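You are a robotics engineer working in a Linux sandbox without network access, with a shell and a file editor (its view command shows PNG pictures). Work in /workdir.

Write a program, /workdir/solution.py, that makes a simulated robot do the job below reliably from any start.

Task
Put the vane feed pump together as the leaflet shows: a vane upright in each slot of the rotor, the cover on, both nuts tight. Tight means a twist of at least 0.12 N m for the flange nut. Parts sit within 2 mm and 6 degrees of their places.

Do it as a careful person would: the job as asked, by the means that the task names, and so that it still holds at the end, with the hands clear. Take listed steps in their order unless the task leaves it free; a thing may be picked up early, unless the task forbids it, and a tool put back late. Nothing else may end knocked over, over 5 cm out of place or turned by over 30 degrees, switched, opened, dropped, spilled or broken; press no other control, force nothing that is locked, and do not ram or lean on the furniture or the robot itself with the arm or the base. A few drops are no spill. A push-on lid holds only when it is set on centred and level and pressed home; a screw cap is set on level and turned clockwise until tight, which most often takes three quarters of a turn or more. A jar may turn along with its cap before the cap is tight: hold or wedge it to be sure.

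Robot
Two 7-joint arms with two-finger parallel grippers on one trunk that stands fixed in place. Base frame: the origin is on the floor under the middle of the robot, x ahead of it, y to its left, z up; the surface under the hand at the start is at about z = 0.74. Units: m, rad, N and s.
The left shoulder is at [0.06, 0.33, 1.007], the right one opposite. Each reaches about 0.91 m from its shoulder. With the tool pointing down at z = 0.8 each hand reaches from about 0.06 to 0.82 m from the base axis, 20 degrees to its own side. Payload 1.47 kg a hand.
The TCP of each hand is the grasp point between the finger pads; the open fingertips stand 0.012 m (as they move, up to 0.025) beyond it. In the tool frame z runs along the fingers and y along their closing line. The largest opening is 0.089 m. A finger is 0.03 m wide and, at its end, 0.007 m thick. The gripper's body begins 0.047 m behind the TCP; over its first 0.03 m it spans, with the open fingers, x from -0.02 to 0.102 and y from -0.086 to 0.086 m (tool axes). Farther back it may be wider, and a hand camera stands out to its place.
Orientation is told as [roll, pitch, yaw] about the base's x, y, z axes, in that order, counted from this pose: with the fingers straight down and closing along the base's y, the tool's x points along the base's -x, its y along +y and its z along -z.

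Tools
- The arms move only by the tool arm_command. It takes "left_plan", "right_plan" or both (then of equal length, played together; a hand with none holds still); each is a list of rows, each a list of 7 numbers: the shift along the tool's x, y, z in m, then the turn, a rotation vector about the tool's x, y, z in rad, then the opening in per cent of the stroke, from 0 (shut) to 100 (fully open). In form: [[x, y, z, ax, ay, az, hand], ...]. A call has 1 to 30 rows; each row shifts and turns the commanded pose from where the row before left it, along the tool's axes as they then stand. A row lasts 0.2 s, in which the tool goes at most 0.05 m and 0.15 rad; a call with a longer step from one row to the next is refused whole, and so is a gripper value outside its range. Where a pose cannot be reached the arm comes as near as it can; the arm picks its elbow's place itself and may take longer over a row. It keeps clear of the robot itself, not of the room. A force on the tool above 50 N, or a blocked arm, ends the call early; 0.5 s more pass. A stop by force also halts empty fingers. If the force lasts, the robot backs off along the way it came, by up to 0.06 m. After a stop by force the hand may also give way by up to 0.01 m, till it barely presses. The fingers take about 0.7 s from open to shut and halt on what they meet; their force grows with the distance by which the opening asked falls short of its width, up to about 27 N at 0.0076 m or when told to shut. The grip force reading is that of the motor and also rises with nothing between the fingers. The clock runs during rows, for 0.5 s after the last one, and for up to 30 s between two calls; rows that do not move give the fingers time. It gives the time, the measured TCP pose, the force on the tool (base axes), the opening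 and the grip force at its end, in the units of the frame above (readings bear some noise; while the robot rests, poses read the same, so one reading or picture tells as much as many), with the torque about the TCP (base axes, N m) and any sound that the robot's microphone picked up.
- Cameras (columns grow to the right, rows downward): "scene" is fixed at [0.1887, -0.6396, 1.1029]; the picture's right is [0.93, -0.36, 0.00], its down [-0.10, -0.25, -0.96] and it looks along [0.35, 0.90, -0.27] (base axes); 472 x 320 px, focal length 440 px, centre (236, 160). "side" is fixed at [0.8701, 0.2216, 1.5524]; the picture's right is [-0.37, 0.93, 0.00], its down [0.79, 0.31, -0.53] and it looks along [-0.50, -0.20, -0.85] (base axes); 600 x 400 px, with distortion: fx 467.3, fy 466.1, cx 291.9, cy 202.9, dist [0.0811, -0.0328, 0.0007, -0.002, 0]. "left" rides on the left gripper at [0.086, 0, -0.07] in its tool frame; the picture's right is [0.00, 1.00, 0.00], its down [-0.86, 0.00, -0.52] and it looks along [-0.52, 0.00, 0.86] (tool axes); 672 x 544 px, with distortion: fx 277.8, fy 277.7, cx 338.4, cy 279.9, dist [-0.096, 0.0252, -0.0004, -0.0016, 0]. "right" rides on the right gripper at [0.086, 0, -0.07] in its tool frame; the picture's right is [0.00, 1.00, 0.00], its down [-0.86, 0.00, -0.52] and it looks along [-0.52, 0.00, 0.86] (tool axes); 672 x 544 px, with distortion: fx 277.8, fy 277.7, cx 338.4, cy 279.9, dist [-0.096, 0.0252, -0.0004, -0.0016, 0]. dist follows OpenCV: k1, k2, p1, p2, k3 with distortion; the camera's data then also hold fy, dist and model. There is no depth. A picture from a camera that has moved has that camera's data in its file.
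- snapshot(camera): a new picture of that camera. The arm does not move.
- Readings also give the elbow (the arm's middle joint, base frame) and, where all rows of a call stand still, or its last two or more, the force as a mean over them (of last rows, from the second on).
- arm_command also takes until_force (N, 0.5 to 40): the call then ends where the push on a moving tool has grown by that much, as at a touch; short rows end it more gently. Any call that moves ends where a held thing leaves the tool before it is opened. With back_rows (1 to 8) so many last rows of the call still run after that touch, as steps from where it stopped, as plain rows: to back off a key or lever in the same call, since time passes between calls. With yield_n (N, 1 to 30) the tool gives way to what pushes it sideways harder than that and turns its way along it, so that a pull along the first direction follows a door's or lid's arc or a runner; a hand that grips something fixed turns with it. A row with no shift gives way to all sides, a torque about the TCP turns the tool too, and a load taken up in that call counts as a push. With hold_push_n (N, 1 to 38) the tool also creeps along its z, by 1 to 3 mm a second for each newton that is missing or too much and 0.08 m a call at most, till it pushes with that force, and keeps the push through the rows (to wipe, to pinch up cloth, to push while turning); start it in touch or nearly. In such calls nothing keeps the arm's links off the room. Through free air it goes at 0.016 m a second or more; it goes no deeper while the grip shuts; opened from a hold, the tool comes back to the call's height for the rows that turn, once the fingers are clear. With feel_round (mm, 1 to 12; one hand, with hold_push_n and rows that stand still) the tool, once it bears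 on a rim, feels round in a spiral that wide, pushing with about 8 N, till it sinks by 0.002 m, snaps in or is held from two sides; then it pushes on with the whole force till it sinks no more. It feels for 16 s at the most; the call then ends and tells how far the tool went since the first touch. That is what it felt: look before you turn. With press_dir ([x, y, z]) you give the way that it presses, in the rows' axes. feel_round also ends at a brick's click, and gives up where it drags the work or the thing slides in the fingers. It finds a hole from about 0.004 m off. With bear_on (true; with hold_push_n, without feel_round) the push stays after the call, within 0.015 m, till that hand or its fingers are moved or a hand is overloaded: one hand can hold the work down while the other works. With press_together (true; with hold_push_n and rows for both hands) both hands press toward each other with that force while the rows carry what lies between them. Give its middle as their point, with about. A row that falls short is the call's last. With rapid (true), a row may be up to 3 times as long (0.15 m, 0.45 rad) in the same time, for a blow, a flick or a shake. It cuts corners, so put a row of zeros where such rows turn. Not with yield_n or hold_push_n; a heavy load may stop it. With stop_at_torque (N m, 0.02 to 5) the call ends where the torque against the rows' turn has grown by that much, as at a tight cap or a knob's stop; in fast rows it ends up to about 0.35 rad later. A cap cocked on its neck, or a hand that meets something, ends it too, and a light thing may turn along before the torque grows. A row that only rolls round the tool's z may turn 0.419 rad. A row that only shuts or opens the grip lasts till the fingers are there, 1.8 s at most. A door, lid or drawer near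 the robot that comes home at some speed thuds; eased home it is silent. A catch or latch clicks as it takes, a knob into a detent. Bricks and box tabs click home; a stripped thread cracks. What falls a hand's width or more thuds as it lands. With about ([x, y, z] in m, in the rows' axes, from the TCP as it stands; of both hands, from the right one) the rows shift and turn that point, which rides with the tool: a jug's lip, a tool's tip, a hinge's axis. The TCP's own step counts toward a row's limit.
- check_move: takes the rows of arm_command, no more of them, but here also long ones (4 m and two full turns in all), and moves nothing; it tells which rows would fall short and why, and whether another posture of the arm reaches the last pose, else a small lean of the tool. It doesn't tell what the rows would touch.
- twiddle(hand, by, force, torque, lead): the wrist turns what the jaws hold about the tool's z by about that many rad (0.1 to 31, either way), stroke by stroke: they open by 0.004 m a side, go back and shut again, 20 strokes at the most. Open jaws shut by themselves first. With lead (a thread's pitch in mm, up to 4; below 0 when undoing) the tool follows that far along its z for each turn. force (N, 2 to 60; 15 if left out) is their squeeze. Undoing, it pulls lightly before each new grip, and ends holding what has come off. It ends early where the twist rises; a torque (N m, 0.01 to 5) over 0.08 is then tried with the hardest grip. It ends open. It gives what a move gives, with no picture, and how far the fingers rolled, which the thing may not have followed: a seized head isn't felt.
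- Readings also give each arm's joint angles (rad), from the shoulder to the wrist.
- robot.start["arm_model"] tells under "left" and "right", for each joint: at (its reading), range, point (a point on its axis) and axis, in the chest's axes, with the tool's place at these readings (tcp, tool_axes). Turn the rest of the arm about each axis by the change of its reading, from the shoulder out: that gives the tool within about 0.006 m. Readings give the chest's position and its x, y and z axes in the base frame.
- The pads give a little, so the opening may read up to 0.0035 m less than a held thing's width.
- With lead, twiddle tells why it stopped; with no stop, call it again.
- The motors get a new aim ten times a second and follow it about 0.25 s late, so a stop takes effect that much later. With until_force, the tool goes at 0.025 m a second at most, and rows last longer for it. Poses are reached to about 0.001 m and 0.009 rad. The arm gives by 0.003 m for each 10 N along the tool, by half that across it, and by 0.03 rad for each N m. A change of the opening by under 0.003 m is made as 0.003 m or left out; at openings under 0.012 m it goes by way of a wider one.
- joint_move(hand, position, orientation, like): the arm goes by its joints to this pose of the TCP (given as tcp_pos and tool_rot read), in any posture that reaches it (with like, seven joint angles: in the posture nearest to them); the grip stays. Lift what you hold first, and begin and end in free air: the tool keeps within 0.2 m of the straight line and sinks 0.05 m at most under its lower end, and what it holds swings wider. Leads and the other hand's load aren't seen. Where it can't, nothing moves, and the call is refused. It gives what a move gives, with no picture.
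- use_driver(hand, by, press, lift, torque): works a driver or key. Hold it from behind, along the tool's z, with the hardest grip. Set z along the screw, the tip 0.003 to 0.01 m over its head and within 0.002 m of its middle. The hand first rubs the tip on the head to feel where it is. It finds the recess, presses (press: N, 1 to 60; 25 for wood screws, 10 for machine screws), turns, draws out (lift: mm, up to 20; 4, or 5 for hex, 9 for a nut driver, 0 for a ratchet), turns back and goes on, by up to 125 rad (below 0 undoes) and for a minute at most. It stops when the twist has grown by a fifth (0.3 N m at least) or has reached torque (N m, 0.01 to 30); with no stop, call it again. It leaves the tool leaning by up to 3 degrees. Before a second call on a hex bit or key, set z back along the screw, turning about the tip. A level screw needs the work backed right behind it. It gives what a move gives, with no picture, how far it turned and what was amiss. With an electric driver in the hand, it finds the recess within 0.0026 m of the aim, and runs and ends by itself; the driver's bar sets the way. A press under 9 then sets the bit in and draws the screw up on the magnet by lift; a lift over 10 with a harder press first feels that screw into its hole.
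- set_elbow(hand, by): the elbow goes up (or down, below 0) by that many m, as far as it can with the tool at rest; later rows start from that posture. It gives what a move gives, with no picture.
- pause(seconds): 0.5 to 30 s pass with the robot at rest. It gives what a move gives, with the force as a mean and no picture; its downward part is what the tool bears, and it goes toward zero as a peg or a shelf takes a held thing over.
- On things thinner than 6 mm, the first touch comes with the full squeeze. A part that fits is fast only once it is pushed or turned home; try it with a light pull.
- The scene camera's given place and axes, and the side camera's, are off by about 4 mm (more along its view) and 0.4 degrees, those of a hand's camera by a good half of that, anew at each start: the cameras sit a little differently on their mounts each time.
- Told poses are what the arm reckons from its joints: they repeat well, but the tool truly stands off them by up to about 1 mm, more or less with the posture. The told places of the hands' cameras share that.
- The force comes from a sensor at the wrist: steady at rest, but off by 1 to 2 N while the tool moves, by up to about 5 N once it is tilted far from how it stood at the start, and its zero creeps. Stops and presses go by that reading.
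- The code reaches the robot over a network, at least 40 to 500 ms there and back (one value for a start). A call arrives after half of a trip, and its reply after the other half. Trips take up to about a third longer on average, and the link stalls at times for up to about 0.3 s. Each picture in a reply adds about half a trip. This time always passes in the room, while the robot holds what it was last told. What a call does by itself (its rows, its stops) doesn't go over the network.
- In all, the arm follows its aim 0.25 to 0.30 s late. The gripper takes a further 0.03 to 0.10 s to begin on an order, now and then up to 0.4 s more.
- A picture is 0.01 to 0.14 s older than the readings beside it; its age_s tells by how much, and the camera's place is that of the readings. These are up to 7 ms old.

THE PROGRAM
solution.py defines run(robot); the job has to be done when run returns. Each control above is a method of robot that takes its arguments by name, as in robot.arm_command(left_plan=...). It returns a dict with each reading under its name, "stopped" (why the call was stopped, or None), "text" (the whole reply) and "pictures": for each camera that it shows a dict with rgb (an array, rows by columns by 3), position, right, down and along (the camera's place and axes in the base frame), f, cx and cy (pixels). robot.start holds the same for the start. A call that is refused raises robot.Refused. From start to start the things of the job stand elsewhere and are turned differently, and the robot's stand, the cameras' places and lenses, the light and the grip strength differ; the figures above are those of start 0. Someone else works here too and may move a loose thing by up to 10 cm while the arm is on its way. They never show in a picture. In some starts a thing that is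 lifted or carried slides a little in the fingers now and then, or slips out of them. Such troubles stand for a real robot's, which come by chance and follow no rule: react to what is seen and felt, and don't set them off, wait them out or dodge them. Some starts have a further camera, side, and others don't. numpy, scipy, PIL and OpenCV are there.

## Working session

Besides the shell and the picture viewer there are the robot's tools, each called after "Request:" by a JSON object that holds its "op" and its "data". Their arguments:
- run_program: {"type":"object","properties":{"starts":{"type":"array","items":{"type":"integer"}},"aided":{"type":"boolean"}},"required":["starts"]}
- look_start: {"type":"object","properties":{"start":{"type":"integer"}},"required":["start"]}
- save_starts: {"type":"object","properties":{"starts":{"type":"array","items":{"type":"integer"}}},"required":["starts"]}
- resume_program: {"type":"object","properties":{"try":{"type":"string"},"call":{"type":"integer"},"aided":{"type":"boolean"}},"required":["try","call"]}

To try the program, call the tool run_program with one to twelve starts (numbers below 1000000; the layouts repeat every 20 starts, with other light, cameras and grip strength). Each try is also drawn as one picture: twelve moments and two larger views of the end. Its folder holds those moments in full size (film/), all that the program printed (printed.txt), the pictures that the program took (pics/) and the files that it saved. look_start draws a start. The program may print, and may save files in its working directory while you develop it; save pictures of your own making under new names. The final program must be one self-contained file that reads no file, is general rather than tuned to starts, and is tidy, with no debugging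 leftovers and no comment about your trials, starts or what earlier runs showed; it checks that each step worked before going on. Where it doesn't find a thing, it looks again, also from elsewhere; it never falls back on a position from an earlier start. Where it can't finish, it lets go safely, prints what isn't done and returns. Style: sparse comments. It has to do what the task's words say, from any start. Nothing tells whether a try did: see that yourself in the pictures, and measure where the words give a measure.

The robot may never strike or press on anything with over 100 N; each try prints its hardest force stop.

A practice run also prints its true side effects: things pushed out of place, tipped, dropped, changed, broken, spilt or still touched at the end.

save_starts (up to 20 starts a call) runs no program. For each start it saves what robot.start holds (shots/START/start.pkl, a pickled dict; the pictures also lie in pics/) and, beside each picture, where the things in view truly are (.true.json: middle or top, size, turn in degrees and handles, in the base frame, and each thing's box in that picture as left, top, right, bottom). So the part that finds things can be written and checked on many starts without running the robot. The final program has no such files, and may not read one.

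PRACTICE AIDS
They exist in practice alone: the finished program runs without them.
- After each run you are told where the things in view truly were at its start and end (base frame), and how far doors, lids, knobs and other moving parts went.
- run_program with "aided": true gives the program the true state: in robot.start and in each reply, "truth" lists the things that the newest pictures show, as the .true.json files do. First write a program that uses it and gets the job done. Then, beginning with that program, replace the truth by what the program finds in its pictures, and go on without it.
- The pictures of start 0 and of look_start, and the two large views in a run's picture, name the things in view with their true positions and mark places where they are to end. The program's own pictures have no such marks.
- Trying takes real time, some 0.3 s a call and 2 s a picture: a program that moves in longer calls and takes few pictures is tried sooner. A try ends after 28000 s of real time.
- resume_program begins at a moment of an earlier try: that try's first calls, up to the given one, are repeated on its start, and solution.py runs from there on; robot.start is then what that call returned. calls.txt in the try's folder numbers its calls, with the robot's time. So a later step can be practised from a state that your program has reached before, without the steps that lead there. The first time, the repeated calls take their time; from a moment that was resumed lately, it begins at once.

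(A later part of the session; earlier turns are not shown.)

```bash
cd /workdir/dev; cat src/30_vision.py src/35_find.py
```

```text
# ---------------------------------------------------------------- pictures

CAMERA = Pose((85.7 * MM, 0, -70 * MM), turn(y=-0.5425) @ turn(z=PI / 2))
BRONZE, STEEL, DARK, MAT = range(4)


def ramp(x, low, high):
    return np.clip((x - low) / (high - low), 0, 1)


def sample(image, uv, mode=cv2.INTER_LINEAR):
    flat = np.ascontiguousarray(uv, np.float32).reshape(-1, 2)
    padded = np.zeros((-(-len(flat) // 512) * 512, 2), np.float32)
    padded[:len(flat)] = flat
    values = cv2.remap(image, padded.reshape(-1, 512, 2), None, mode)
    return values.reshape(len(padded), -1)[:len(flat)].reshape(uv.shape[:-1] + image.shape[2:])


class View:
    """A hand camera's picture, placed by the TCP reading and the arm's calibrated camera mount."""

    def __init__(self, picture, arm):
        self.arm = arm
        axes = np.array([picture["right"], picture["down"], picture["along"]], float).T
        self.told = Pose(arm.pose.pos - arm.bias, Rotation.from_matrix(axes).as_matrix() @ CAMERA.rot.T)
        self.focal = np.array([picture["f"], picture.get("fy", picture["f"])])
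        self.centre = np.array([picture["cx"], picture["cy"]]) - 0.5
        self.dist = np.array(picture.get("dist", np.zeros(5)), float)
        self.image = np.asarray(picture["rgb"], np.float32)
        self.width = arm.width
        self.clear = self.past_fingers(arm.width)

    @property
    def tool(self):
        return self.told.moved(*self.arm.bias)

    @property
    def camera(self):
        return self.tool @ self.arm.mount

    def project(self, points):
        camera = self.camera
        q = (points - camera.pos) @ camera.rot
        depth = np.maximum(q[..., 2], 1e-3)
        x, y = np.clip(q[..., 0] / depth, -2, 2), np.clip(q[..., 1] / depth, -2, 2)
        k1, k2, p1, p2, k3 = self.dist
        r = x * x + y * y
        gain = 1 + r * (k1 + r * (k2 + r * k3))
        bent = [x * gain + 2 * p1 * x * y + p2 * (r + 2 * x * x), y * gain + p1 * (r + 2 * y * y) + 2 * p2 * x * y]
        return np.stack(bent, -1) * self.focal + self.centre

    def past_fingers(self, width):
        clear = np.zeros(self.image.shape[:2], np.uint8)
        clear[4:-54, 4:-4] = 1
        for box in hand_boxes(width, width)[:10]:
            corners = np.array(list(itertools.product(*box.reshape(3, 2))))
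            hull = cv2.convexHull(self.project(self.tool @ corners).astype(np.float32))
            cv2.fillConvexPoly(clear, np.round(hull).astype(np.int32), 0)
        return cv2.erode(clear, np.ones((5, 5), np.uint8))

    def sees(self, points, bodies=()):
        seen = sample(self.clear, self.project(points), cv2.INTER_NEAREST) > 0
        eye = self.camera.pos
        rays = unit(points - eye)
        for body in bodies:
            near = seen & (np.linalg.norm(np.cross(rays, body.pos - eye), axis=-1) < body.shape.radius + MM)
            if near.any():
                local = body.pose.inv()
                seen[near] = ~body.shape.blocks(local @ points[near], local @ eye)
        return seen

    def outline(self, points, tangents):
        """Pixels and unit normals of edge points."""
        uv = self.project(points)
        run = unit(self.project(points + tangents * MM) - uv)
        return uv, np.c_[run[:, 1], -run[:, 0]]

    def tensor(self):
        soft = cv2.GaussianBlur(np.log(self.image + 25), (0, 0), 0.8)
        gx, gy = (cv2.Sobel(soft, cv2.CV_32F, *order) / 8 for order in ((1, 0), (0, 1)))
        return np.dstack([(gx * gx).sum(2), (gx * gy).sum(2), (gy * gy).sum(2)])

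    def contrast(self, uv, normals):
        """0 to 1: how clearly an edge runs across the normals at these pixels."""
        xx, xy, yy = np.moveaxis(sample(self.tensor, uv), -1, 0)
        nx, ny = normals[..., 0], normals[..., 1]
        across = nx * nx * xx + 2 * nx * ny * xy + ny * ny * yy
        excess = np.maximum(across - 3 * (xx + yy - across), 0)
        return np.sqrt(excess / (xx + yy + 0.06 ** 2))

    def hues(self):
        """Red over green, green over blue, and brightness, all as logarithms."""
        r, g, b = np.moveaxis(np.log(cv2.GaussianBlur(self.image, (0, 0), 0.8) + 6), -1, 0)
        return np.dstack([r - g, g - b, (r + g + b) / 3])

    def colours(self):
        """0 to 1 for each pixel: BRONZE, STEEL, DARK and MAT, judged against the board's wood."""
        red, yellow, light = np.moveaxis(self.hues - self.arm.wood, -1, 0)
        bronze = ramp(red + yellow, 0.1, 0.25)
        mat = ramp(yellow - red, 0.02, 0.14) * ramp(-yellow, 0.02, 0.08)
        dark = ramp(-light, 0.25, 0.6) * ramp(-yellow, 0.05, 0.2) * (1 - mat * ramp(light, -1.2, -0.8))
        steel = np.maximum(ramp(-yellow, 0.12, 0.24) * (1 - mat), dark)
        return np.dstack([bronze, steel, dark, mat]).astype(np.float32)

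    def edge_offsets(self, uv, normals, reach):
        """Distance along each normal to the likeliest edge, in pixels, and its weight."""
        steps = np.arange(-reach - 1.5, reach + 1.6, 0.5)
        line = uv[:, None] + normals[:, None] * steps[:, None]
        beside = (normals[:, ::-1] * (1, -1))[:, None]
        profile = sum(sample(self.image, line + k * beside, cv2.INTER_CUBIC) for k in (-1, 0, 1)) / 3
        slope = ndimage.gaussian_filter1d(np.linalg.norm(profile[:, 2:] - profile[:, :-2], axis=2), 0.8, axis=1)
        before, here, after, steps = slope[:, :-2], slope[:, 1:-1], slope[:, 2:], steps[2:-2]
        merit = ((here >= after) & (here > before)) * np.sqrt(here) * np.exp(-(steps / reach) ** 2)
        best = np.arange(len(uv)), merit.argmax(1)
        fraction = (before - after)[best] / np.minimum((before - 2 * here + after)[best], -1e-6) / 2
        weight = (merit[best] > 0) * np.clip((here[best] - 2.5) / 8, 0, 1)
        return steps[best[1]] + np.clip(fraction, -1, 1) / 2, weight


def edge_terms(view, points, tangents, reach):
    """For edge points: how a shift moves each across its edge in the picture, its offset there, and a weight."""
    uv, normals = view.outline(points, tangents)
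    pull = np.stack([((view.project(points + e * 1e-4) - uv) * normals).sum(1) / 1e-4 for e in np.eye(3)], 1)
    return (pull, *view.edge_offsets(uv, normals, reach))


def leverage(frame, points, pull):
    """The pull of edge points on a shift and a turn of the frame that carries them."""
    pull = pull @ frame.rot
    return np.c_[pull, np.cross(frame.inv() @ points, pull)]


def departure(start, pose):
    change = start.inv() @ pose
    return np.r_[change.pos, rotvec(change.rot)]


def stepped(pose, step):
    return pose @ Pose(step[:3], turn(*step[3:6]))


def solve(terms, reach, drift, slack):
    """Robust least squares on rows (derivatives, offset, weight); returns the step and the share that match."""
    terms = np.vstack(terms)
    jacobian, offsets, weights = terms[:, :-2], terms[:, -2], terms[:, -1]
    stiffness, step = (1.0 / np.asarray(slack, float)) ** 2, np.zeros(len(drift))
    for scale in (reach, reach / 2, reach / 3, reach / 4, reach / 4):
        w = weights / (1 + ((offsets - jacobian @ step) / scale) ** 2)
        step = np.linalg.solve(jacobian.T @ (jacobian * w[:, None]) + np.diag(stiffness),
                               jacobian.T @ (w * offsets) - stiffness * drift)
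    return step, np.mean(weights * (np.abs(offsets - jacobian @ step) < 0.8))


def visible_edges(shape, pose, view, others=()):
    shapes = [HOUSING, PLATE] if shape is HOUSING else [shape]
    points, tangents = pose @ np.vstack([s.points for s in shapes]), np.vstack([s.tangents for s in shapes])
    seen = view.sees(points, [Body(s, pose) for s in shapes] + list(others))
    return points[seen], tangents[seen] @ pose.rot.T


FREE = (5 * MM,) * 3 + (0.2,) * 3
LEVEL = (5 * MM,) * 3 + (1e-3, 1e-3, 0.2)
ROUGH = (MM,) * 3 + (0.03,) * 3
FLAT = (3 * MM, 3 * MM, MM, 1e-3, 1e-3, 0.2)
STANDING = (5 * MM, 5 * MM, 0.1 * MM, 1e-3, 1e-3, 0.2)


def refine(shape, start, views, others=(), slack=FREE, reaches=(4, 3, 2, 1.5), axes=np.eye(3)):
    """Move a shape until its edges lie on those in the pictures; slack is how far off it may be along the axes.

    Where there are several views, each may be misplaced a little.
    """
    frame = origin = Pose(start.pos, axes)
    within, errors, share = origin.inv() @ start, np.zeros((len(views), 3)), 0.0
    slack = np.r_[slack, np.full(errors.size, 0.2 * MM if len(views) > 1 else 1e-6)]
    for reach in reaches:
        terms = []
        for k, view in enumerate(views):
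            points, tangents = visible_edges(shape, (frame @ within).moved(*errors[k]), view, others)
            if len(points):
                pull, offsets, weights = edge_terms(view, points, tangents, reach)
                terms.append(np.c_[leverage(frame, points, pull), np.kron(np.eye(len(views))[k], pull),
                                   offsets, weights])
        if sum(map(len, terms)) < 6:
            return Body(shape, start, 0.0)
        step, share = solve(terms, reach, np.r_[departure(origin, frame), errors.ravel()], slack)
        frame, errors = stepped(frame, step), errors + step[6:].reshape(-1, 3)
    return Body(shape, frame @ within, share)


def clearest(bodies):
    return max(bodies, key=lambda body: body.support)


def calibrate(arm, views, housing=None, reaches=(9, 6, 4, 3, 2)):
    """Fit the camera's mount to the open pads in the views, and to the housing if its pose is given."""
    pads, along = pad_edges()
    pose = housing or Pose()
    for reach in reaches:
        terms = []
        edges = [(view, view.tool @ pads, along @ view.tool.rot.T, 0) for view in views]
        edges += [(view, *visible_edges(HOUSING, pose, view), 1) for view in views if housing]
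        for view, points, tangents, on_housing in (e for e in edges if len(e[1])):
            pull, offsets, weights = edge_terms(view, points, tangents, reach)
            terms.append(np.c_[-leverage(view.camera, points, pull), on_housing * leverage(pose, points, pull),
                               offsets, weights])
        drift = np.r_[departure(CAMERA, arm.mount), np.zeros(6)]
        step, share = solve(terms, reach, drift, (3 * MM,) * 3 + (2e-3,) * 3 + LEVEL)
        arm.mount, pose = stepped(arm.mount, step), stepped(pose, step[6:])
    return Body(HOUSING, pose, share)


def search(shape, pose, shifts, views, others=()):
    """The shift of the pose at which the shape's edges show most clearly: (score, pose)."""
    total, count = np.zeros(len(shifts)), 0
    for view in views:
        points, tangents = visible_edges(shape, pose, view, others)
        if not len(points):
            continue
        thin = max(1, len(points) // 60)
        uv, normals = view.outline(points[::thin], tangents[::thin])
        slide = view.project(pose.pos + shifts) - view.project(pose.pos)
        total += view.contrast(uv + slide[:, None], normals).sum(1)
        count += len(uv)
    return total.max() / (count + 10), pose.moved(*shifts[total.argmax()])


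def lattice(radius, step, heights=(0.0,)):
    a = np.arange(-radius, radius + step / 2, step)
    return np.array([(x, y, z) for x in a for y in a for z in heights if math.hypot(x, y) <= radius * 1.05])


class Grid:
    """The work area seen from above."""

    def __init__(self, cell):
        self.cell, self.origin = cell, np.array([0.15, -0.55])
        self.size = (round(0.75 / cell), round(1.1 / cell))

    def points(self, z):
        ij = np.moveaxis(np.indices(self.size), 0, -1)
        return np.dstack([self.origin + ij * self.cell, np.full(self.size, z)])

    def index(self, points):
        ij = np.round((points[..., :2] - self.origin) / self.cell).astype(int)
        return np.clip(ij[..., 0], 0, self.size[0] - 1), np.clip(ij[..., 1], 0, self.size[1] - 1)

    def paint(self, image, points, value):
        hull = cv2.convexHull(((points[:, :2] - self.origin) / self.cell)[:, ::-1].astype(np.float32))
        cv2.fillConvexPoly(image, np.round(hull * 16).astype(np.int32), value, shift=4)
        return image

    def peaks(self, score, spacing, floor, most):
        crest = (score == ndimage.maximum_filter(score, int(2 * spacing / self.cell) | 1)) & (score > floor)
        cells = np.argwhere(crest)[np.argsort(-score[crest])[:most]]
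        return [self.origin + ij * self.cell for ij in cells]


GRID = Grid(2 * MM)


def circle_scores(view, z, radii):
    """How well level circles of these radii at height z fit round each grid cell."""
    points = GRID.points(z)
    uv = view.project(points)
    seen = sample(view.clear, uv, cv2.INTER_NEAREST)
    score = np.zeros(GRID.size, np.float32)
    angles = np.arange(12) * PI / 12
    for a in angles:
        radial = np.array([math.cos(a), math.sin(a)])
        run = unit(view.project(points + (-radial[1] * MM, radial[0] * MM, 0)) - uv)
        contrast = view.contrast(uv, run[..., ::-1] * (1, -1)) * seen
        for r in np.r_[radii, -np.array(radii)]:
            score += ndimage.shift(contrast, radial * r / GRID.cell, order=1)
    return score / (2 * len(angles) * len(radii))


def find_housing(views):
    best = Body(HOUSING, Pose())
    for view in views:
        for xy in GRID.peaks(circle_scores(view, HOUSING_Z, (34 * MM, 27.4 * MM)), 20 * MM, 0.2, 3):
            poses = [Pose((*xy, HOUSING_Z), turn(z=a)) for a in np.arange(0, PI, PI / 24)]
            pose = max((search(HOUSING, p, lattice(4 * MM, 2 * MM), [view]) for p in poses), key=lambda t: t[0])[1]
            for flip in (0, PI):
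                body = refine(HOUSING, pose.turned(z=flip), [view], slack=(5 * MM, 5 * MM, MM, 1e-3, 1e-3, 0.2))
                best = clearest([best, body])
    return best


def find_board(housing, views, others):
    poses = [Pose((*housing.pos[:2], BOARD_Z), housing.rot).turned(z=flip).along(x=-35 * MM) for flip in (0, PI)]
    pose = max((search(BOARD, p, lattice(30 * MM, MM), views, others) for p in poses), key=lambda t: t[0])[1]
    return refine(BOARD, pose, views, others, STANDING).pose


def wood_colour(views, board, others):
    points = board @ (lattice(0.1, 0.01) * (1, 2, 1))
    return np.median(np.vstack([sample(v.hues, v.project(points[v.sees(points, others)])) for v in views]), axis=0)


def colour_map(views, heights, others):
    """The colours at these heights over the grid, averaged over the views that see each cell."""
    points = GRID.points(heights)
    total, count = np.zeros(GRID.size + (4,), np.float32), np.zeros(GRID.size, np.float32)
    for view in views:
        clear = view.clear.copy()
        for slab in (body.pose @ slab for body in others for slab in body.shape.slabs):
            hull = cv2.convexHull(view.project(slab).astype(np.float32))
            cv2.fillConvexPoly(clear, np.round(hull).astype(np.int32), 0)
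        uv = view.project(points)
        rays = view.camera.pos - points
        weight = sample(cv2.erode(clear, np.ones((5, 5), np.uint8)), uv, cv2.INTER_NEAREST) * unit(rays)[..., 2] ** 6
        total += sample(view.colours, uv) * weight[..., None]
        count += weight
    return total / (count[..., None] + 0.01)


def disc(radius):
    return cv2.getStructuringElement(cv2.MORPH_ELLIPSE, (2 * round(radius / GRID.cell) + 1,) * 2)


def large_patches(mask):
    """The patches of a mask that are wider than any part."""
    mask = cv2.morphologyEx(mask.astype(np.uint8), cv2.MORPH_CLOSE, disc(2 * MM))
    patches = cv2.morphologyEx(mask, cv2.MORPH_OPEN, disc(42 * MM))
    for _ in range(12):
        patches = cv2.dilate(patches, disc(2 * MM)) & mask
    return patches > 0


def floor_map(board):
    return GRID.paint(np.full(GRID.size, TABLE_Z, np.float32), board @ BOARD.corners, BOARD_Z)


def clutter_map(colours, board):
    """Heights over the table to keep above: flat cardboard is low, anything else may rise steeply."""
    beside = floor_map(board) < BOARD_Z - MM
    bare = colours[..., MAT] > 0.5
    labels = ndimage.label(bare & beside)[0]
    bare = labels == np.bincount(labels[labels > 0], minlength=1).argmax()
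    card = large_patches(beside & (colours.sum(2) < 0.4))
    things = large_patches(beside & ~bare & ~card)
    drop = things & (GRID.points(0)[..., 0] < board.pos[0] - 0.11) & (ndimage.uniform_filter(colours[..., DARK], 15) > 0.4)
    depth = ndimage.distance_transform_edt(things & ~drop) * GRID.cell
    return np.where(depth > 0, np.clip(15 * MM + 1.5 * depth, 35 * MM, 0.2), 10 * MM * card), things


def blob_scores(colours, shape):
    """How much more of the part's colour there is on its footprint than round it."""
    channels, inner, outer = {COVER: ([STEEL, BRONZE], 0, 32), RING: ([STEEL], 22, 27), ROTOR: ([STEEL], 0, 18),
                              NUT: ([STEEL], 0, 7.5), VANE: ([BRONZE], 0, 4.5)}[shape]
    r = np.linalg.norm(np.indices((51, 51)) - 25, axis=0) * GRID.cell / MM
    on, off = (r >= inner) & (r <= outer), (r < inner - 8) | ((r > outer + 7) & (r < outer + 13))
    return cv2.filter2D(colours[..., channels].sum(2), -1, on / on.sum() - off / off.sum())


def spins(period, step):
    return [turn(z=a) for a in np.radians(np.arange(0, period, step))]


def attitudes(shape):
    """The ways that a part can rest on a flat top."""
    if shape is VANE:
        return [spin @ lie for lie in (np.eye(3), turn(x=PI / 2), turn(y=PI / 2)) for spin in spins(180, 15)]
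    if shape is NUT:
        return ([spin @ flip for flip in (np.eye(3), turn(x=PI)) for spin in spins(60, 15)]
                + [spin @ lie for lie in (turn(x=1.74), turn(y=1.64)) for spin in spins(360, 20)])
    return {RING: spins(1, 1), ROTOR: spins(90, 10), COVER: spins(180, 10)}[shape]


def resting(shape, rot, xy, floor):
    return Pose((*xy, floor - (shape.corners @ rot[2]).min()), rot)


def resting_poses(shape, xy, board):
    """Poses with their slack: flat on the board or the table, or leaning over the board's edge."""
    local = (board.inv() @ (*xy, 0))[:2]
    beyond = np.abs(local) - BOARD.corners.max(0)[:2]
    floors = [z for z, able in ((BOARD_Z, beyond.max() < 8 * MM), (TABLE_Z, beyond.max() > -3 * MM)) if able]
    poses = [(resting(shape, rot, xy, z), STANDING) for rot in attitudes(shape) for z in floors]
    if shape.radius > 15 * MM and -8 * MM < beyond.max() < shape.radius + 10 * MM:
        for k in np.flatnonzero(beyond > -8 * MM):
            hinge = np.cross(UP, board.rot[:, k] * np.sign(local[k]))
            poses += [(resting(shape, turn(*hinge * lean) @ rot, xy, TABLE_Z), FREE)
                      for rot in attitudes(shape) for lean in (0.22, 0.37, 0.52)]
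    return poses


def best_views(views, point, others, most):
    seeing = [v for v in views if v.sees(point + lattice(8 * MM, 8 * MM), others).mean() > 0.7]
    return sorted(seeing, key=lambda v: np.linalg.norm(v.camera.pos - point))[:most]


def fit_part(shape, xy, views, others, board):
    views = best_views(views, np.array([*xy, BOARD_Z + 5 * MM]), others, 4)
    if not views:
        return Body(shape, Pose())
    big = shape.radius > 15 * MM
    shifts, reaches = (lattice(9 * MM, MM), (5, 4, 3, 2, 1.5)) if big else (lattice(5 * MM, MM), (3, 2, 2, 1.5))
    tried = [(*search(shape, pose, shifts, views, others), slack) for pose, slack in resting_poses(shape, xy, board)]
    tried.sort(key=lambda t: -t[0])
    fits = [(refine(shape, pose, views, others, slack, reaches), slack) for _, pose, slack in tried[:6]]
    body, slack = max(fits, key=lambda fit: fit[0].support)
    body.leaning = slack is FREE
    return body


IN_HAND = (0.7 * MM, 0.5 * MM, 1.5 * MM, 0.03, 0.03, 0.03)


def find_in_hand(shape, held, view, others):
    """The part between the fingers: as it was gripped, cocked, or slid along them."""
    def merit(body):
        change = departure(tool @ held, body.pose)
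        return body.support - 15 * np.linalg.norm(change[:3]) - 0.3 * np.linalg.norm(change[3:])

    def fit(pose):
        return refine(shape, pose, [view], others, IN_HAND, (3, 2, 2, 1.5), tool.rot)

    tool = view.tool
    pinch = Pose((held.pos[0], 0, fingertip(view.width) - 4 * MM))
    starts = [pinch.along(z=z * MM).turned(roll, pitch) @ pinch.inv() @ held
              for z in range(-4, 9, 2) for roll in (-0.07, 0, 0.07) for pitch in np.arange(-3, 4) * 0.1]
    nearby = lattice(MM, MM)[:, [0, 2, 1]] @ tool.rot.T
    scores = [search(shape, tool @ pose, nearby, [view], others)[0] for pose in starts]
    fits = [fit(tool @ held)] + [fit(tool @ starts[k]) for k in np.argsort(scores)[-8:]]
    best = max(fits, key=lambda body: merit(body) + 0.08 * (body is fits[0]))
    note("  in hand", hd(held, tool.inv() @ best.pose), best.support, *(() if best is fits[0] else ("rather than", hd(held, tool.inv() @ fits[0].pose), fits[0].support)))
    return best
```

```bash
cd /workdir/dev; cat src/40_arm.py src/50_bench.py
```

```text
# ---------------------------------------------------------------- arms

TRAVEL_Z = HOUSING_Z + 82 * MM
SWING_Z = HOUSING_Z + 0.17
TORQUE, PITCH = 0.2, 1.25 * MM


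class Arm:
    def __init__(self, robot, hand):
        self.robot, self.hand = robot, hand
        self.side = 1 if hand == "left" else -1
        start = robot.start
        chest = Pose(start["chest position"], np.array(start["chest axes"]).T)
        self.shoulder = chest @ start["arm_model"][hand]["point"][0]
        self.mount, self.bias, self.wood = CAMERA, np.zeros(3), np.zeros(3)
        self.opening = self.asked = 100.0
        self.parked = False
        self.read(start)
        self.aim = self.pose

    def read(self, reply):
        rot = Rotation.from_euler("xyz", reply[self.hand + "_tool_rot"]).as_matrix() @ TOOL_DOWN
        self.pose = Pose(reply[self.hand + "_tcp_pos"] + self.bias, rot)
        self.width = reply[self.hand + "_width"]
        self.force = np.array(reply[self.hand + "_wrist_force"])
        self.joints = np.array(reply[self.hand + "_joint angles"])
        self.halted = bool(reply["stopped"]) or "stopped in row" in reply["text"]
        self.text = reply["text"]

    def shift_frame(self, shift):
        self.bias = self.bias + shift
        self.pose, self.aim = self.pose.moved(*shift), self.aim.moved(*shift)

    def bearing(self, pos):
        return math.atan2(pos[1] - self.shoulder[1], pos[0] - self.shoulder[0])

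    def roll(self, pose, near=PI):
        """The last joint's angle for a pose, roughly: 0 and 2 pi lie at its two stops."""
        level = turn(*-swing(-UP, pose.rot[:, 2])) @ pose.rot @ TOOL_DOWN
        roll = self.side * (math.atan2(level[1, 0], level[0, 0]) - self.bearing(pose.pos))
        return near + (roll - near + PI) % (2 * PI) - PI

    def upright(self, pos, roll):
        return pointing_down(pos, self.bearing(pos) + self.side * roll)

    def stretch(self, pose):
        """Distance from the shoulder to the wrist."""
        axis = pose.rot[:, 2]
        span = pose.pos - 0.247 * axis - self.shoulder
        return np.linalg.norm(span - 0.076 * unit(span - (span @ axis) * axis))

    def slew(self, pose):
        """How far a level tool points away from the line of the arm, positive across the body."""
        heading = math.atan2(pose.rot[1, 2], pose.rot[0, 2])
        return -self.side * ((heading - self.bearing(pose.pos) + PI) % (2 * PI) - PI)

    def effort(self, pose):
        """A cost for the posture that this pose needs; infinite if it is out of reach."""
        lean, stretch, distance = PI - pose.tilt, self.stretch(pose), apart(pose.pos, self.shoulder)
        if lean > 1.2:
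            slew = abs(self.slew(pose))
            cost, able = 4 * abs(slew - 0.9), 0.6 < slew < 1.25
        else:
            cost = 0.15 * abs(self.roll(pose) - PI)
            able = lean < 0.7 and abs(self.roll(pose) - PI) < PI - 0.25 - 1.5 * lean and distance > 0.22
        return cost + 25 * max(stretch - 0.57, 0) if able and stretch < 0.638 else np.inf

    def line(self, start, goal, step, near):
        """Poses from start to goal, turning the way that keeps the last joint off its stops."""
        rolls = np.array([self.roll(start, near), self.roll(goal)])
        yaws = np.array([self.bearing(start.pos), self.bearing(goal.pos)]) + self.side * rolls
        leans = swing(-UP, start.rot[:, 2]), swing(-UP, goal.rot[:, 2])
        angle = abs(yaws[1] - yaws[0]) + np.linalg.norm(leans[1] - leans[0])
        n = max(1, math.ceil(max(np.linalg.norm(goal.pos - start.pos) / step, angle / 0.145)))
        return [Pose(start.pos + f * (goal.pos - start.pos),
                     turn(*(leans[0] + f * (leans[1] - leans[0])))
                     @ turn(z=yaws[0] + f * (yaws[1] - yaws[0])) @ TOOL_DOWN)
                for f in np.arange(1, n + 1) / n]

    def path(self, goals, step):
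        poses, near = [self.aim], self.joints[6] + PI
        for goal in goals:
            if len(poses) > 1:
                poses.append(poses[-1])
            poses += self.line(poses[-1], goal, step, near)
            near = PI
        return poses

    def rows(self, poses):
        steps = [a.inv() @ b for a, b in zip(poses, poses[1:])]
        return [[*map(float, s.pos), *map(float, rotvec(s.rot)), self.opening] for s in steps]

    def command(self, rows, **options):
        self.asked = self.opening
        self.read(self.robot.arm_command(**{self.hand + "_plan": rows}, **options))

    def move(self, *goals, step=0.04, rest=0, **options):
        """Go through the goals; False if the move was stopped on the way."""
        self.parked = False
        poses = self.path(goals, step)
        poses = [self.aim] * (self.opening != self.asked) + poses + [poses[-1]] * rest
        for i in range(0, len(poses) - 1, 30):
            chunk = poses[i:i + 31]
            self.command(self.rows(chunk), **options)
            self.track(chunk[-1])
            if self.halted:
                return False
        return True

    def track(self, aim):
        """Keep the notion of the commanded pose in step with the readings."""
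        off = aim.inv() @ self.pose
        self.aim = Pose(self.pose.pos if self.halted or np.linalg.norm(off.pos) > 2.5 * MM else aim.pos,
                        self.pose.rot if np.linalg.norm(rotvec(off.rot)) > 0.02 else aim.rot)

    def travel(self, goal, rest=2):
        """Go to the goal by way of a height that clears the pump."""
        lean = max(math.sin(p.tilt) for p in (self.aim, goal))
        height = TRAVEL_Z + 35 * MM * lean ** 2
        goals = [Pose((*p.pos[:2], height), p.rot) for p in (self.aim, goal) if p.pos[2] < height - 8 * MM]
        return self.move(*goals, goal, rest=rest, step=0.04 if self.opening else 0.025)

    def rise(self):
        self.move(self.aim.moved(z=10 * MM), step=5 * MM)
        self.move(Pose((*self.aim.pos[:2], max(self.aim.pos[2] + 20 * MM, TRAVEL_Z)), self.aim.rot))

    def creep(self, goal, force=5, step=3 * MM):
        """Go slowly to the goal or to a touch; False at a touch."""
        return self.move(goal, step=step, until_force=force)

    def descend(self, goal, height):
        """Come straight down on the goal, taking out at this height what the arm strays sideways."""
        if not self.creep(goal.moved(z=height + 3 * MM)):
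            return False
        stray = (self.pose.pos - goal.pos) * (1, 1, 0)
        note("  stray", stray / MM)
        goal = goal.moved(*-0.8 * stray)
        return self.move(goal.moved(z=height), goal, step=3 * MM, until_force=5)

    def feel(self, push):
        self.command(self.rows([self.aim] * 3), hold_push_n=push, feel_round=3)
        self.aim = Pose(self.pose.pos, self.aim.rot)

    def repose(self, pose, like):
        """Change over to the posture nearest to these joint angles, high above the bench."""
        angles = Rotation.from_matrix(pose.rot @ TOOL_DOWN).as_euler("xyz")
        try:
            self.read(self.robot.joint_move(hand=self.hand, position=(pose.pos - self.bias).tolist(),
                                            orientation=angles.tolist(), like=[float(q) for q in like]))
        except self.robot.Refused as e:
            note("refused", str(e)[:300])
            return False
        self.aim = self.pose
        note("repose", self.joints, dd(pose, self.pose), self.halted)
        return not self.halted

    def turn_level(self, pose):
        """Bring the tool level above the pose, with the wrist on top so that the forearm stays high."""
        way, azimuth = np.sign(self.slew(pose)), -self.side * self.bearing(pose.pos)
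        like = [azimuth + 0.3 * way, 1.0, -0.8 * way, 2.0, 2.3 * way, 1.95, -2.5 * way]
        high = Pose((*pose.pos[:2], SWING_Z), pose.rot)
        return self.travel(self.upright(high.pos, PI)) and self.repose(high.turned(y=-0.05), like) and self.joints[5] > 0.3

    def turn_down(self, roll=PI):
        """Bring the tool to point down, in the arm's plainest posture."""
        pose = self.upright((*self.aim.pos[:2], SWING_Z), roll)
        self.move(Pose(pose.pos, self.aim.rot))
        if not self.repose(pose, [-self.side * self.bearing(pose.pos), 0.2, 0.0, 1.7, 0.0, 1.4, roll - PI]):
            self.move(pose)

    def twiddle(self, by):
        """Screw on what is between the fingers; True once it is tight."""
        reply = self.robot.twiddle(hand=self.hand, by=float(by), force=15, torque=TORQUE, lead=PITCH / MM)
        self.read(reply)
        self.open(self.width)
        self.aim, self.asked = self.pose, self.opening
        note("  twiddle", by, reply.get("fingers rolled"), reply.get("strokes"), reply["stopped"], self.force)
        return reply

    def open(self, width):
        """Ask for this opening from the next move on."""
        self.opening = float(np.clip(100 * width / STROKE, 0, 100))

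    def grip(self, width):
        self.open(width)
        self.command(self.rows([self.aim] * 3))

    def look(self):
        return View(self.robot.snapshot(camera=self.hand)["pictures"][self.hand], self)

    def park(self):
        if not self.parked:
            roll = float(np.clip(self.joints[6] + PI, 0.8, 2 * PI - 0.8))
            self.travel(self.upright(self.shoulder + (0.27, 0.03 * self.side, 0.03), roll), rest=0)
            self.parked = True


# ---------------------------------------------------------------- the bench

KIT = {COVER: 1, RING: 1, ROTOR: 1, NUT: 2, VANE: 4}
FINE = Grid(MM)
SURE = 0.55

# Camera places from the housing (y toward the arm's own side), the TCP's height over it, and the tool's yaw.
STATIONS = [(-0.15, 0.14, 0.12, 0.3), (-0.11, 0.0, 0.08, 0.3), (0.0, -0.08, 0.08, 1.57),
            (0.09, 0.0, 0.08, 3.14), (0.09, 0.15, 0.12, 3.14)]
FAR_STATIONS = [(0.05, 0.27, 0.17, 2.6), (0.0, 0.08, 0.15, 1.57), (-0.1, 0.27, 0.17, 1.2), (-0.2, 0.05, 0.17, 0.6)]


class Bench:
    """Where the housing, the board and the parts are, in a frame that both arms are registered to."""

    def __init__(self, robot):
        self.robot = robot
        self.arms = [Arm(robot, hand) for hand in ("right", "left")]
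        self.housing = self.board = self.clutter = self.searchable = None
        self.loose, self.fitted, self.mishaps = [], [], []

    @property
    def fixed(self):
        return [self.housing, Body(PLATE, self.housing.pose)] + self.fitted

    def bodies(self, but=None):
        return [body for body in self.fixed + self.loose if body is not but]

    def fitted_part(self, shape):
        return next(body for body in self.fitted if body.shape is shape)

    def use(self, arm):
        for other in self.arms:
            if other is not arm:
                other.park()

    def look_from(self, arm, xy, z, yaw):
        """A picture with the camera above xy, or as near to that as the arm can."""
        pose = pointing_down((*xy, z), yaw).along(x=-CAMERA.pos[0])
        reach = np.clip(apart(pose.pos, arm.shoulder), 0.25, 0.69)
        pose.pos[:2] = arm.shoulder[:2] + reach * unit(pose.pos[:2] - arm.shoulder[:2])
        self.use(arm)
        arm.open(STROKE)
        arm.travel(arm.upright(pose.pos, np.clip(arm.roll(pose), 0.4, 2 * PI - 0.4)))
        return arm.look()

    def tour(self, arm, stations):
        if abs(arm.joints[6] + PI - stations[-1][3]) < abs(arm.joints[6] + PI - stations[0][3]):
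            stations = stations[::-1]
        return [self.look_from(arm, self.housing.pos[:2] + (x, y * arm.side), HOUSING_Z + z, yaw * arm.side)
                for x, y, z, yaw in stations]

    def find_housing(self):
        self.housing = find_housing([View(self.robot.start["pictures"][arm.hand], arm) for arm in self.arms])
        for arm, x, y in itertools.product(self.arms, (0.4, 0.55), (0.0, 0.2)):
            if self.housing.support > SURE:
                return
            self.housing = find_housing([self.look_from(arm, (x, y * arm.side), HOUSING_Z + 0.2, 0.4 * arm.side)])
        if self.housing.support < SURE:
            raise Trouble("the housing is not to be found")

    def register(self, arm, views):
        """Calibrate the arm's camera, and shift the arm's frame so that it has the housing where the bench has."""
        calibrate(arm, views)
        pose = search(HOUSING, self.housing.pose, lattice(8 * MM, MM, (-4 * MM, 0, 4 * MM)), views)[1]
        flips = [refine(HOUSING, pose.turned(z=flip), views, slack=LEVEL) for flip in (0, PI)]
        housing = calibrate(arm, views, clearest(flips).pose, (3, 2, 1.5))
        if housing.support < SURE:
            raise Trouble("the housing cannot be measured")
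        if self.board is None:
            self.housing = Body(HOUSING, Pose((*housing.pos[:2], HOUSING_Z), level(housing.pose.rot)))
        arm.shift_frame(self.housing.pos - housing.pos)
        if self.board is None:
            self.board = find_board(self.housing.pose, views, self.fixed)
        arm.wood = wood_colour(views, self.board, self.fixed)

    def explore(self):
        self.find_housing()
        views = []
        for arm in self.arms:
            own = self.tour(arm, STATIONS)
            self.register(arm, own)
            views += own
        colours = colour_map(views, TABLE_Z + 3 * MM, self.fixed)
        self.clutter, things = clutter_map(colours, self.board)
        near = ndimage.distance_transform_edt(floor_map(self.board) < BOARD_Z - MM) * GRID.cell < 0.16
        self.searchable = near & ~ndimage.binary_dilation(things, iterations=3)
        self.spot(views)

    def missing(self, shape):
        return KIT[shape] - sum(body.shape is shape for body in self.loose + self.fitted)

    def spot(self, views):
        """Look in these views for the parts whose places are not known."""
        for shape in (shape for shape in KIT if self.missing(shape)):
            heights = floor_map(self.board) + (16 * MM if shape is COVER else 7 * MM)
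            scores = blob_scores(colour_map(views, heights, self.bodies()), shape) * self.searchable
            for xy in GRID.peaks(scores, 12 * MM, 0.25, self.missing(shape) + 3):
                if self.missing(shape):
                    part = fit_part(shape, xy, views, self.bodies(), self.board)
                    if part.support > SURE and all(apart(part.pos, b.pos) > 6 * MM for b in self.loose):
                        self.loose.append(part)
                        note("  spot", NAMES[shape], part.pos / MM, math.degrees(part.pose.tilt), part.support)

    def find(self, shape):
        """The loose parts of this kind; if none is known, look round till one is."""
        views = []
        for stations, arm in itertools.product((STATIONS, FAR_STATIONS), sorted(self.arms, key=lambda a: a.parked)):
            if not any(part.shape is shape for part in self.loose):
                views += self.tour(arm, stations)
                self.review(views)
        return [part for part in self.loose if part.shape is shape]

    def locate(self, part, views):
        """Measure a part anew; if the last view does not show it, forget it."""
        others, slack = self.bodies(part), FREE if part.leaning else FLAT
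        starts = [part.pose, search(part.shape, part.pose, lattice(3 * MM, MM), views[-1:], others)[1]]
        seen = clearest(refine(part.shape, start, views[-1:], others, slack, (3, 2, 2, 1.5)) for start in starts)
        if seen.support < 0.5:
            note("  not there", dd(part.pose, seen.pose), seen.support)
            self.loose.remove(part)
            self.review(views[-1:])
            return False
        if len(views) > 1:
            both = clearest(refine(part.shape, start, views, others, slack, (3, 2, 1.5)) for start in starts)
            seen = both if both.support > seen.support - 0.17 else seen
        note("  locate", dd(part.pose, seen.pose), seen.support)
        part.pose = seen.pose
        return True

    def review(self, views):
        """Forget the loose parts that these views show to be gone, and look for them anew."""
        for part in list(self.loose):
            seeing = best_views(views, part.pos, self.bodies(part), 3)
            if seeing and refine(part.shape, part.pose, seeing, self.bodies(part), ROUGH).support < 0.42:
                note("  gone", NAMES[part.shape], part.pos / MM)
                self.loose.remove(part)
        self.spot(views)

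    def heights(self, but=None):
        """The top of everything on the bench, seen from above."""
        top = (TABLE_Z + self.clutter[GRID.index(FINE.points(0))]).astype(np.float32)
        slabs = [self.board @ BOARD.corners] + [body.pose @ s for body in self.bodies(but) for s in body.shape.slabs]
        solid = np.zeros_like(top)
        for slab in sorted(slabs, key=lambda slab: slab[:, 2].max()):
            FINE.paint(solid, slab, float(slab[:, 2].max()))
        return np.maximum(top, solid)
```

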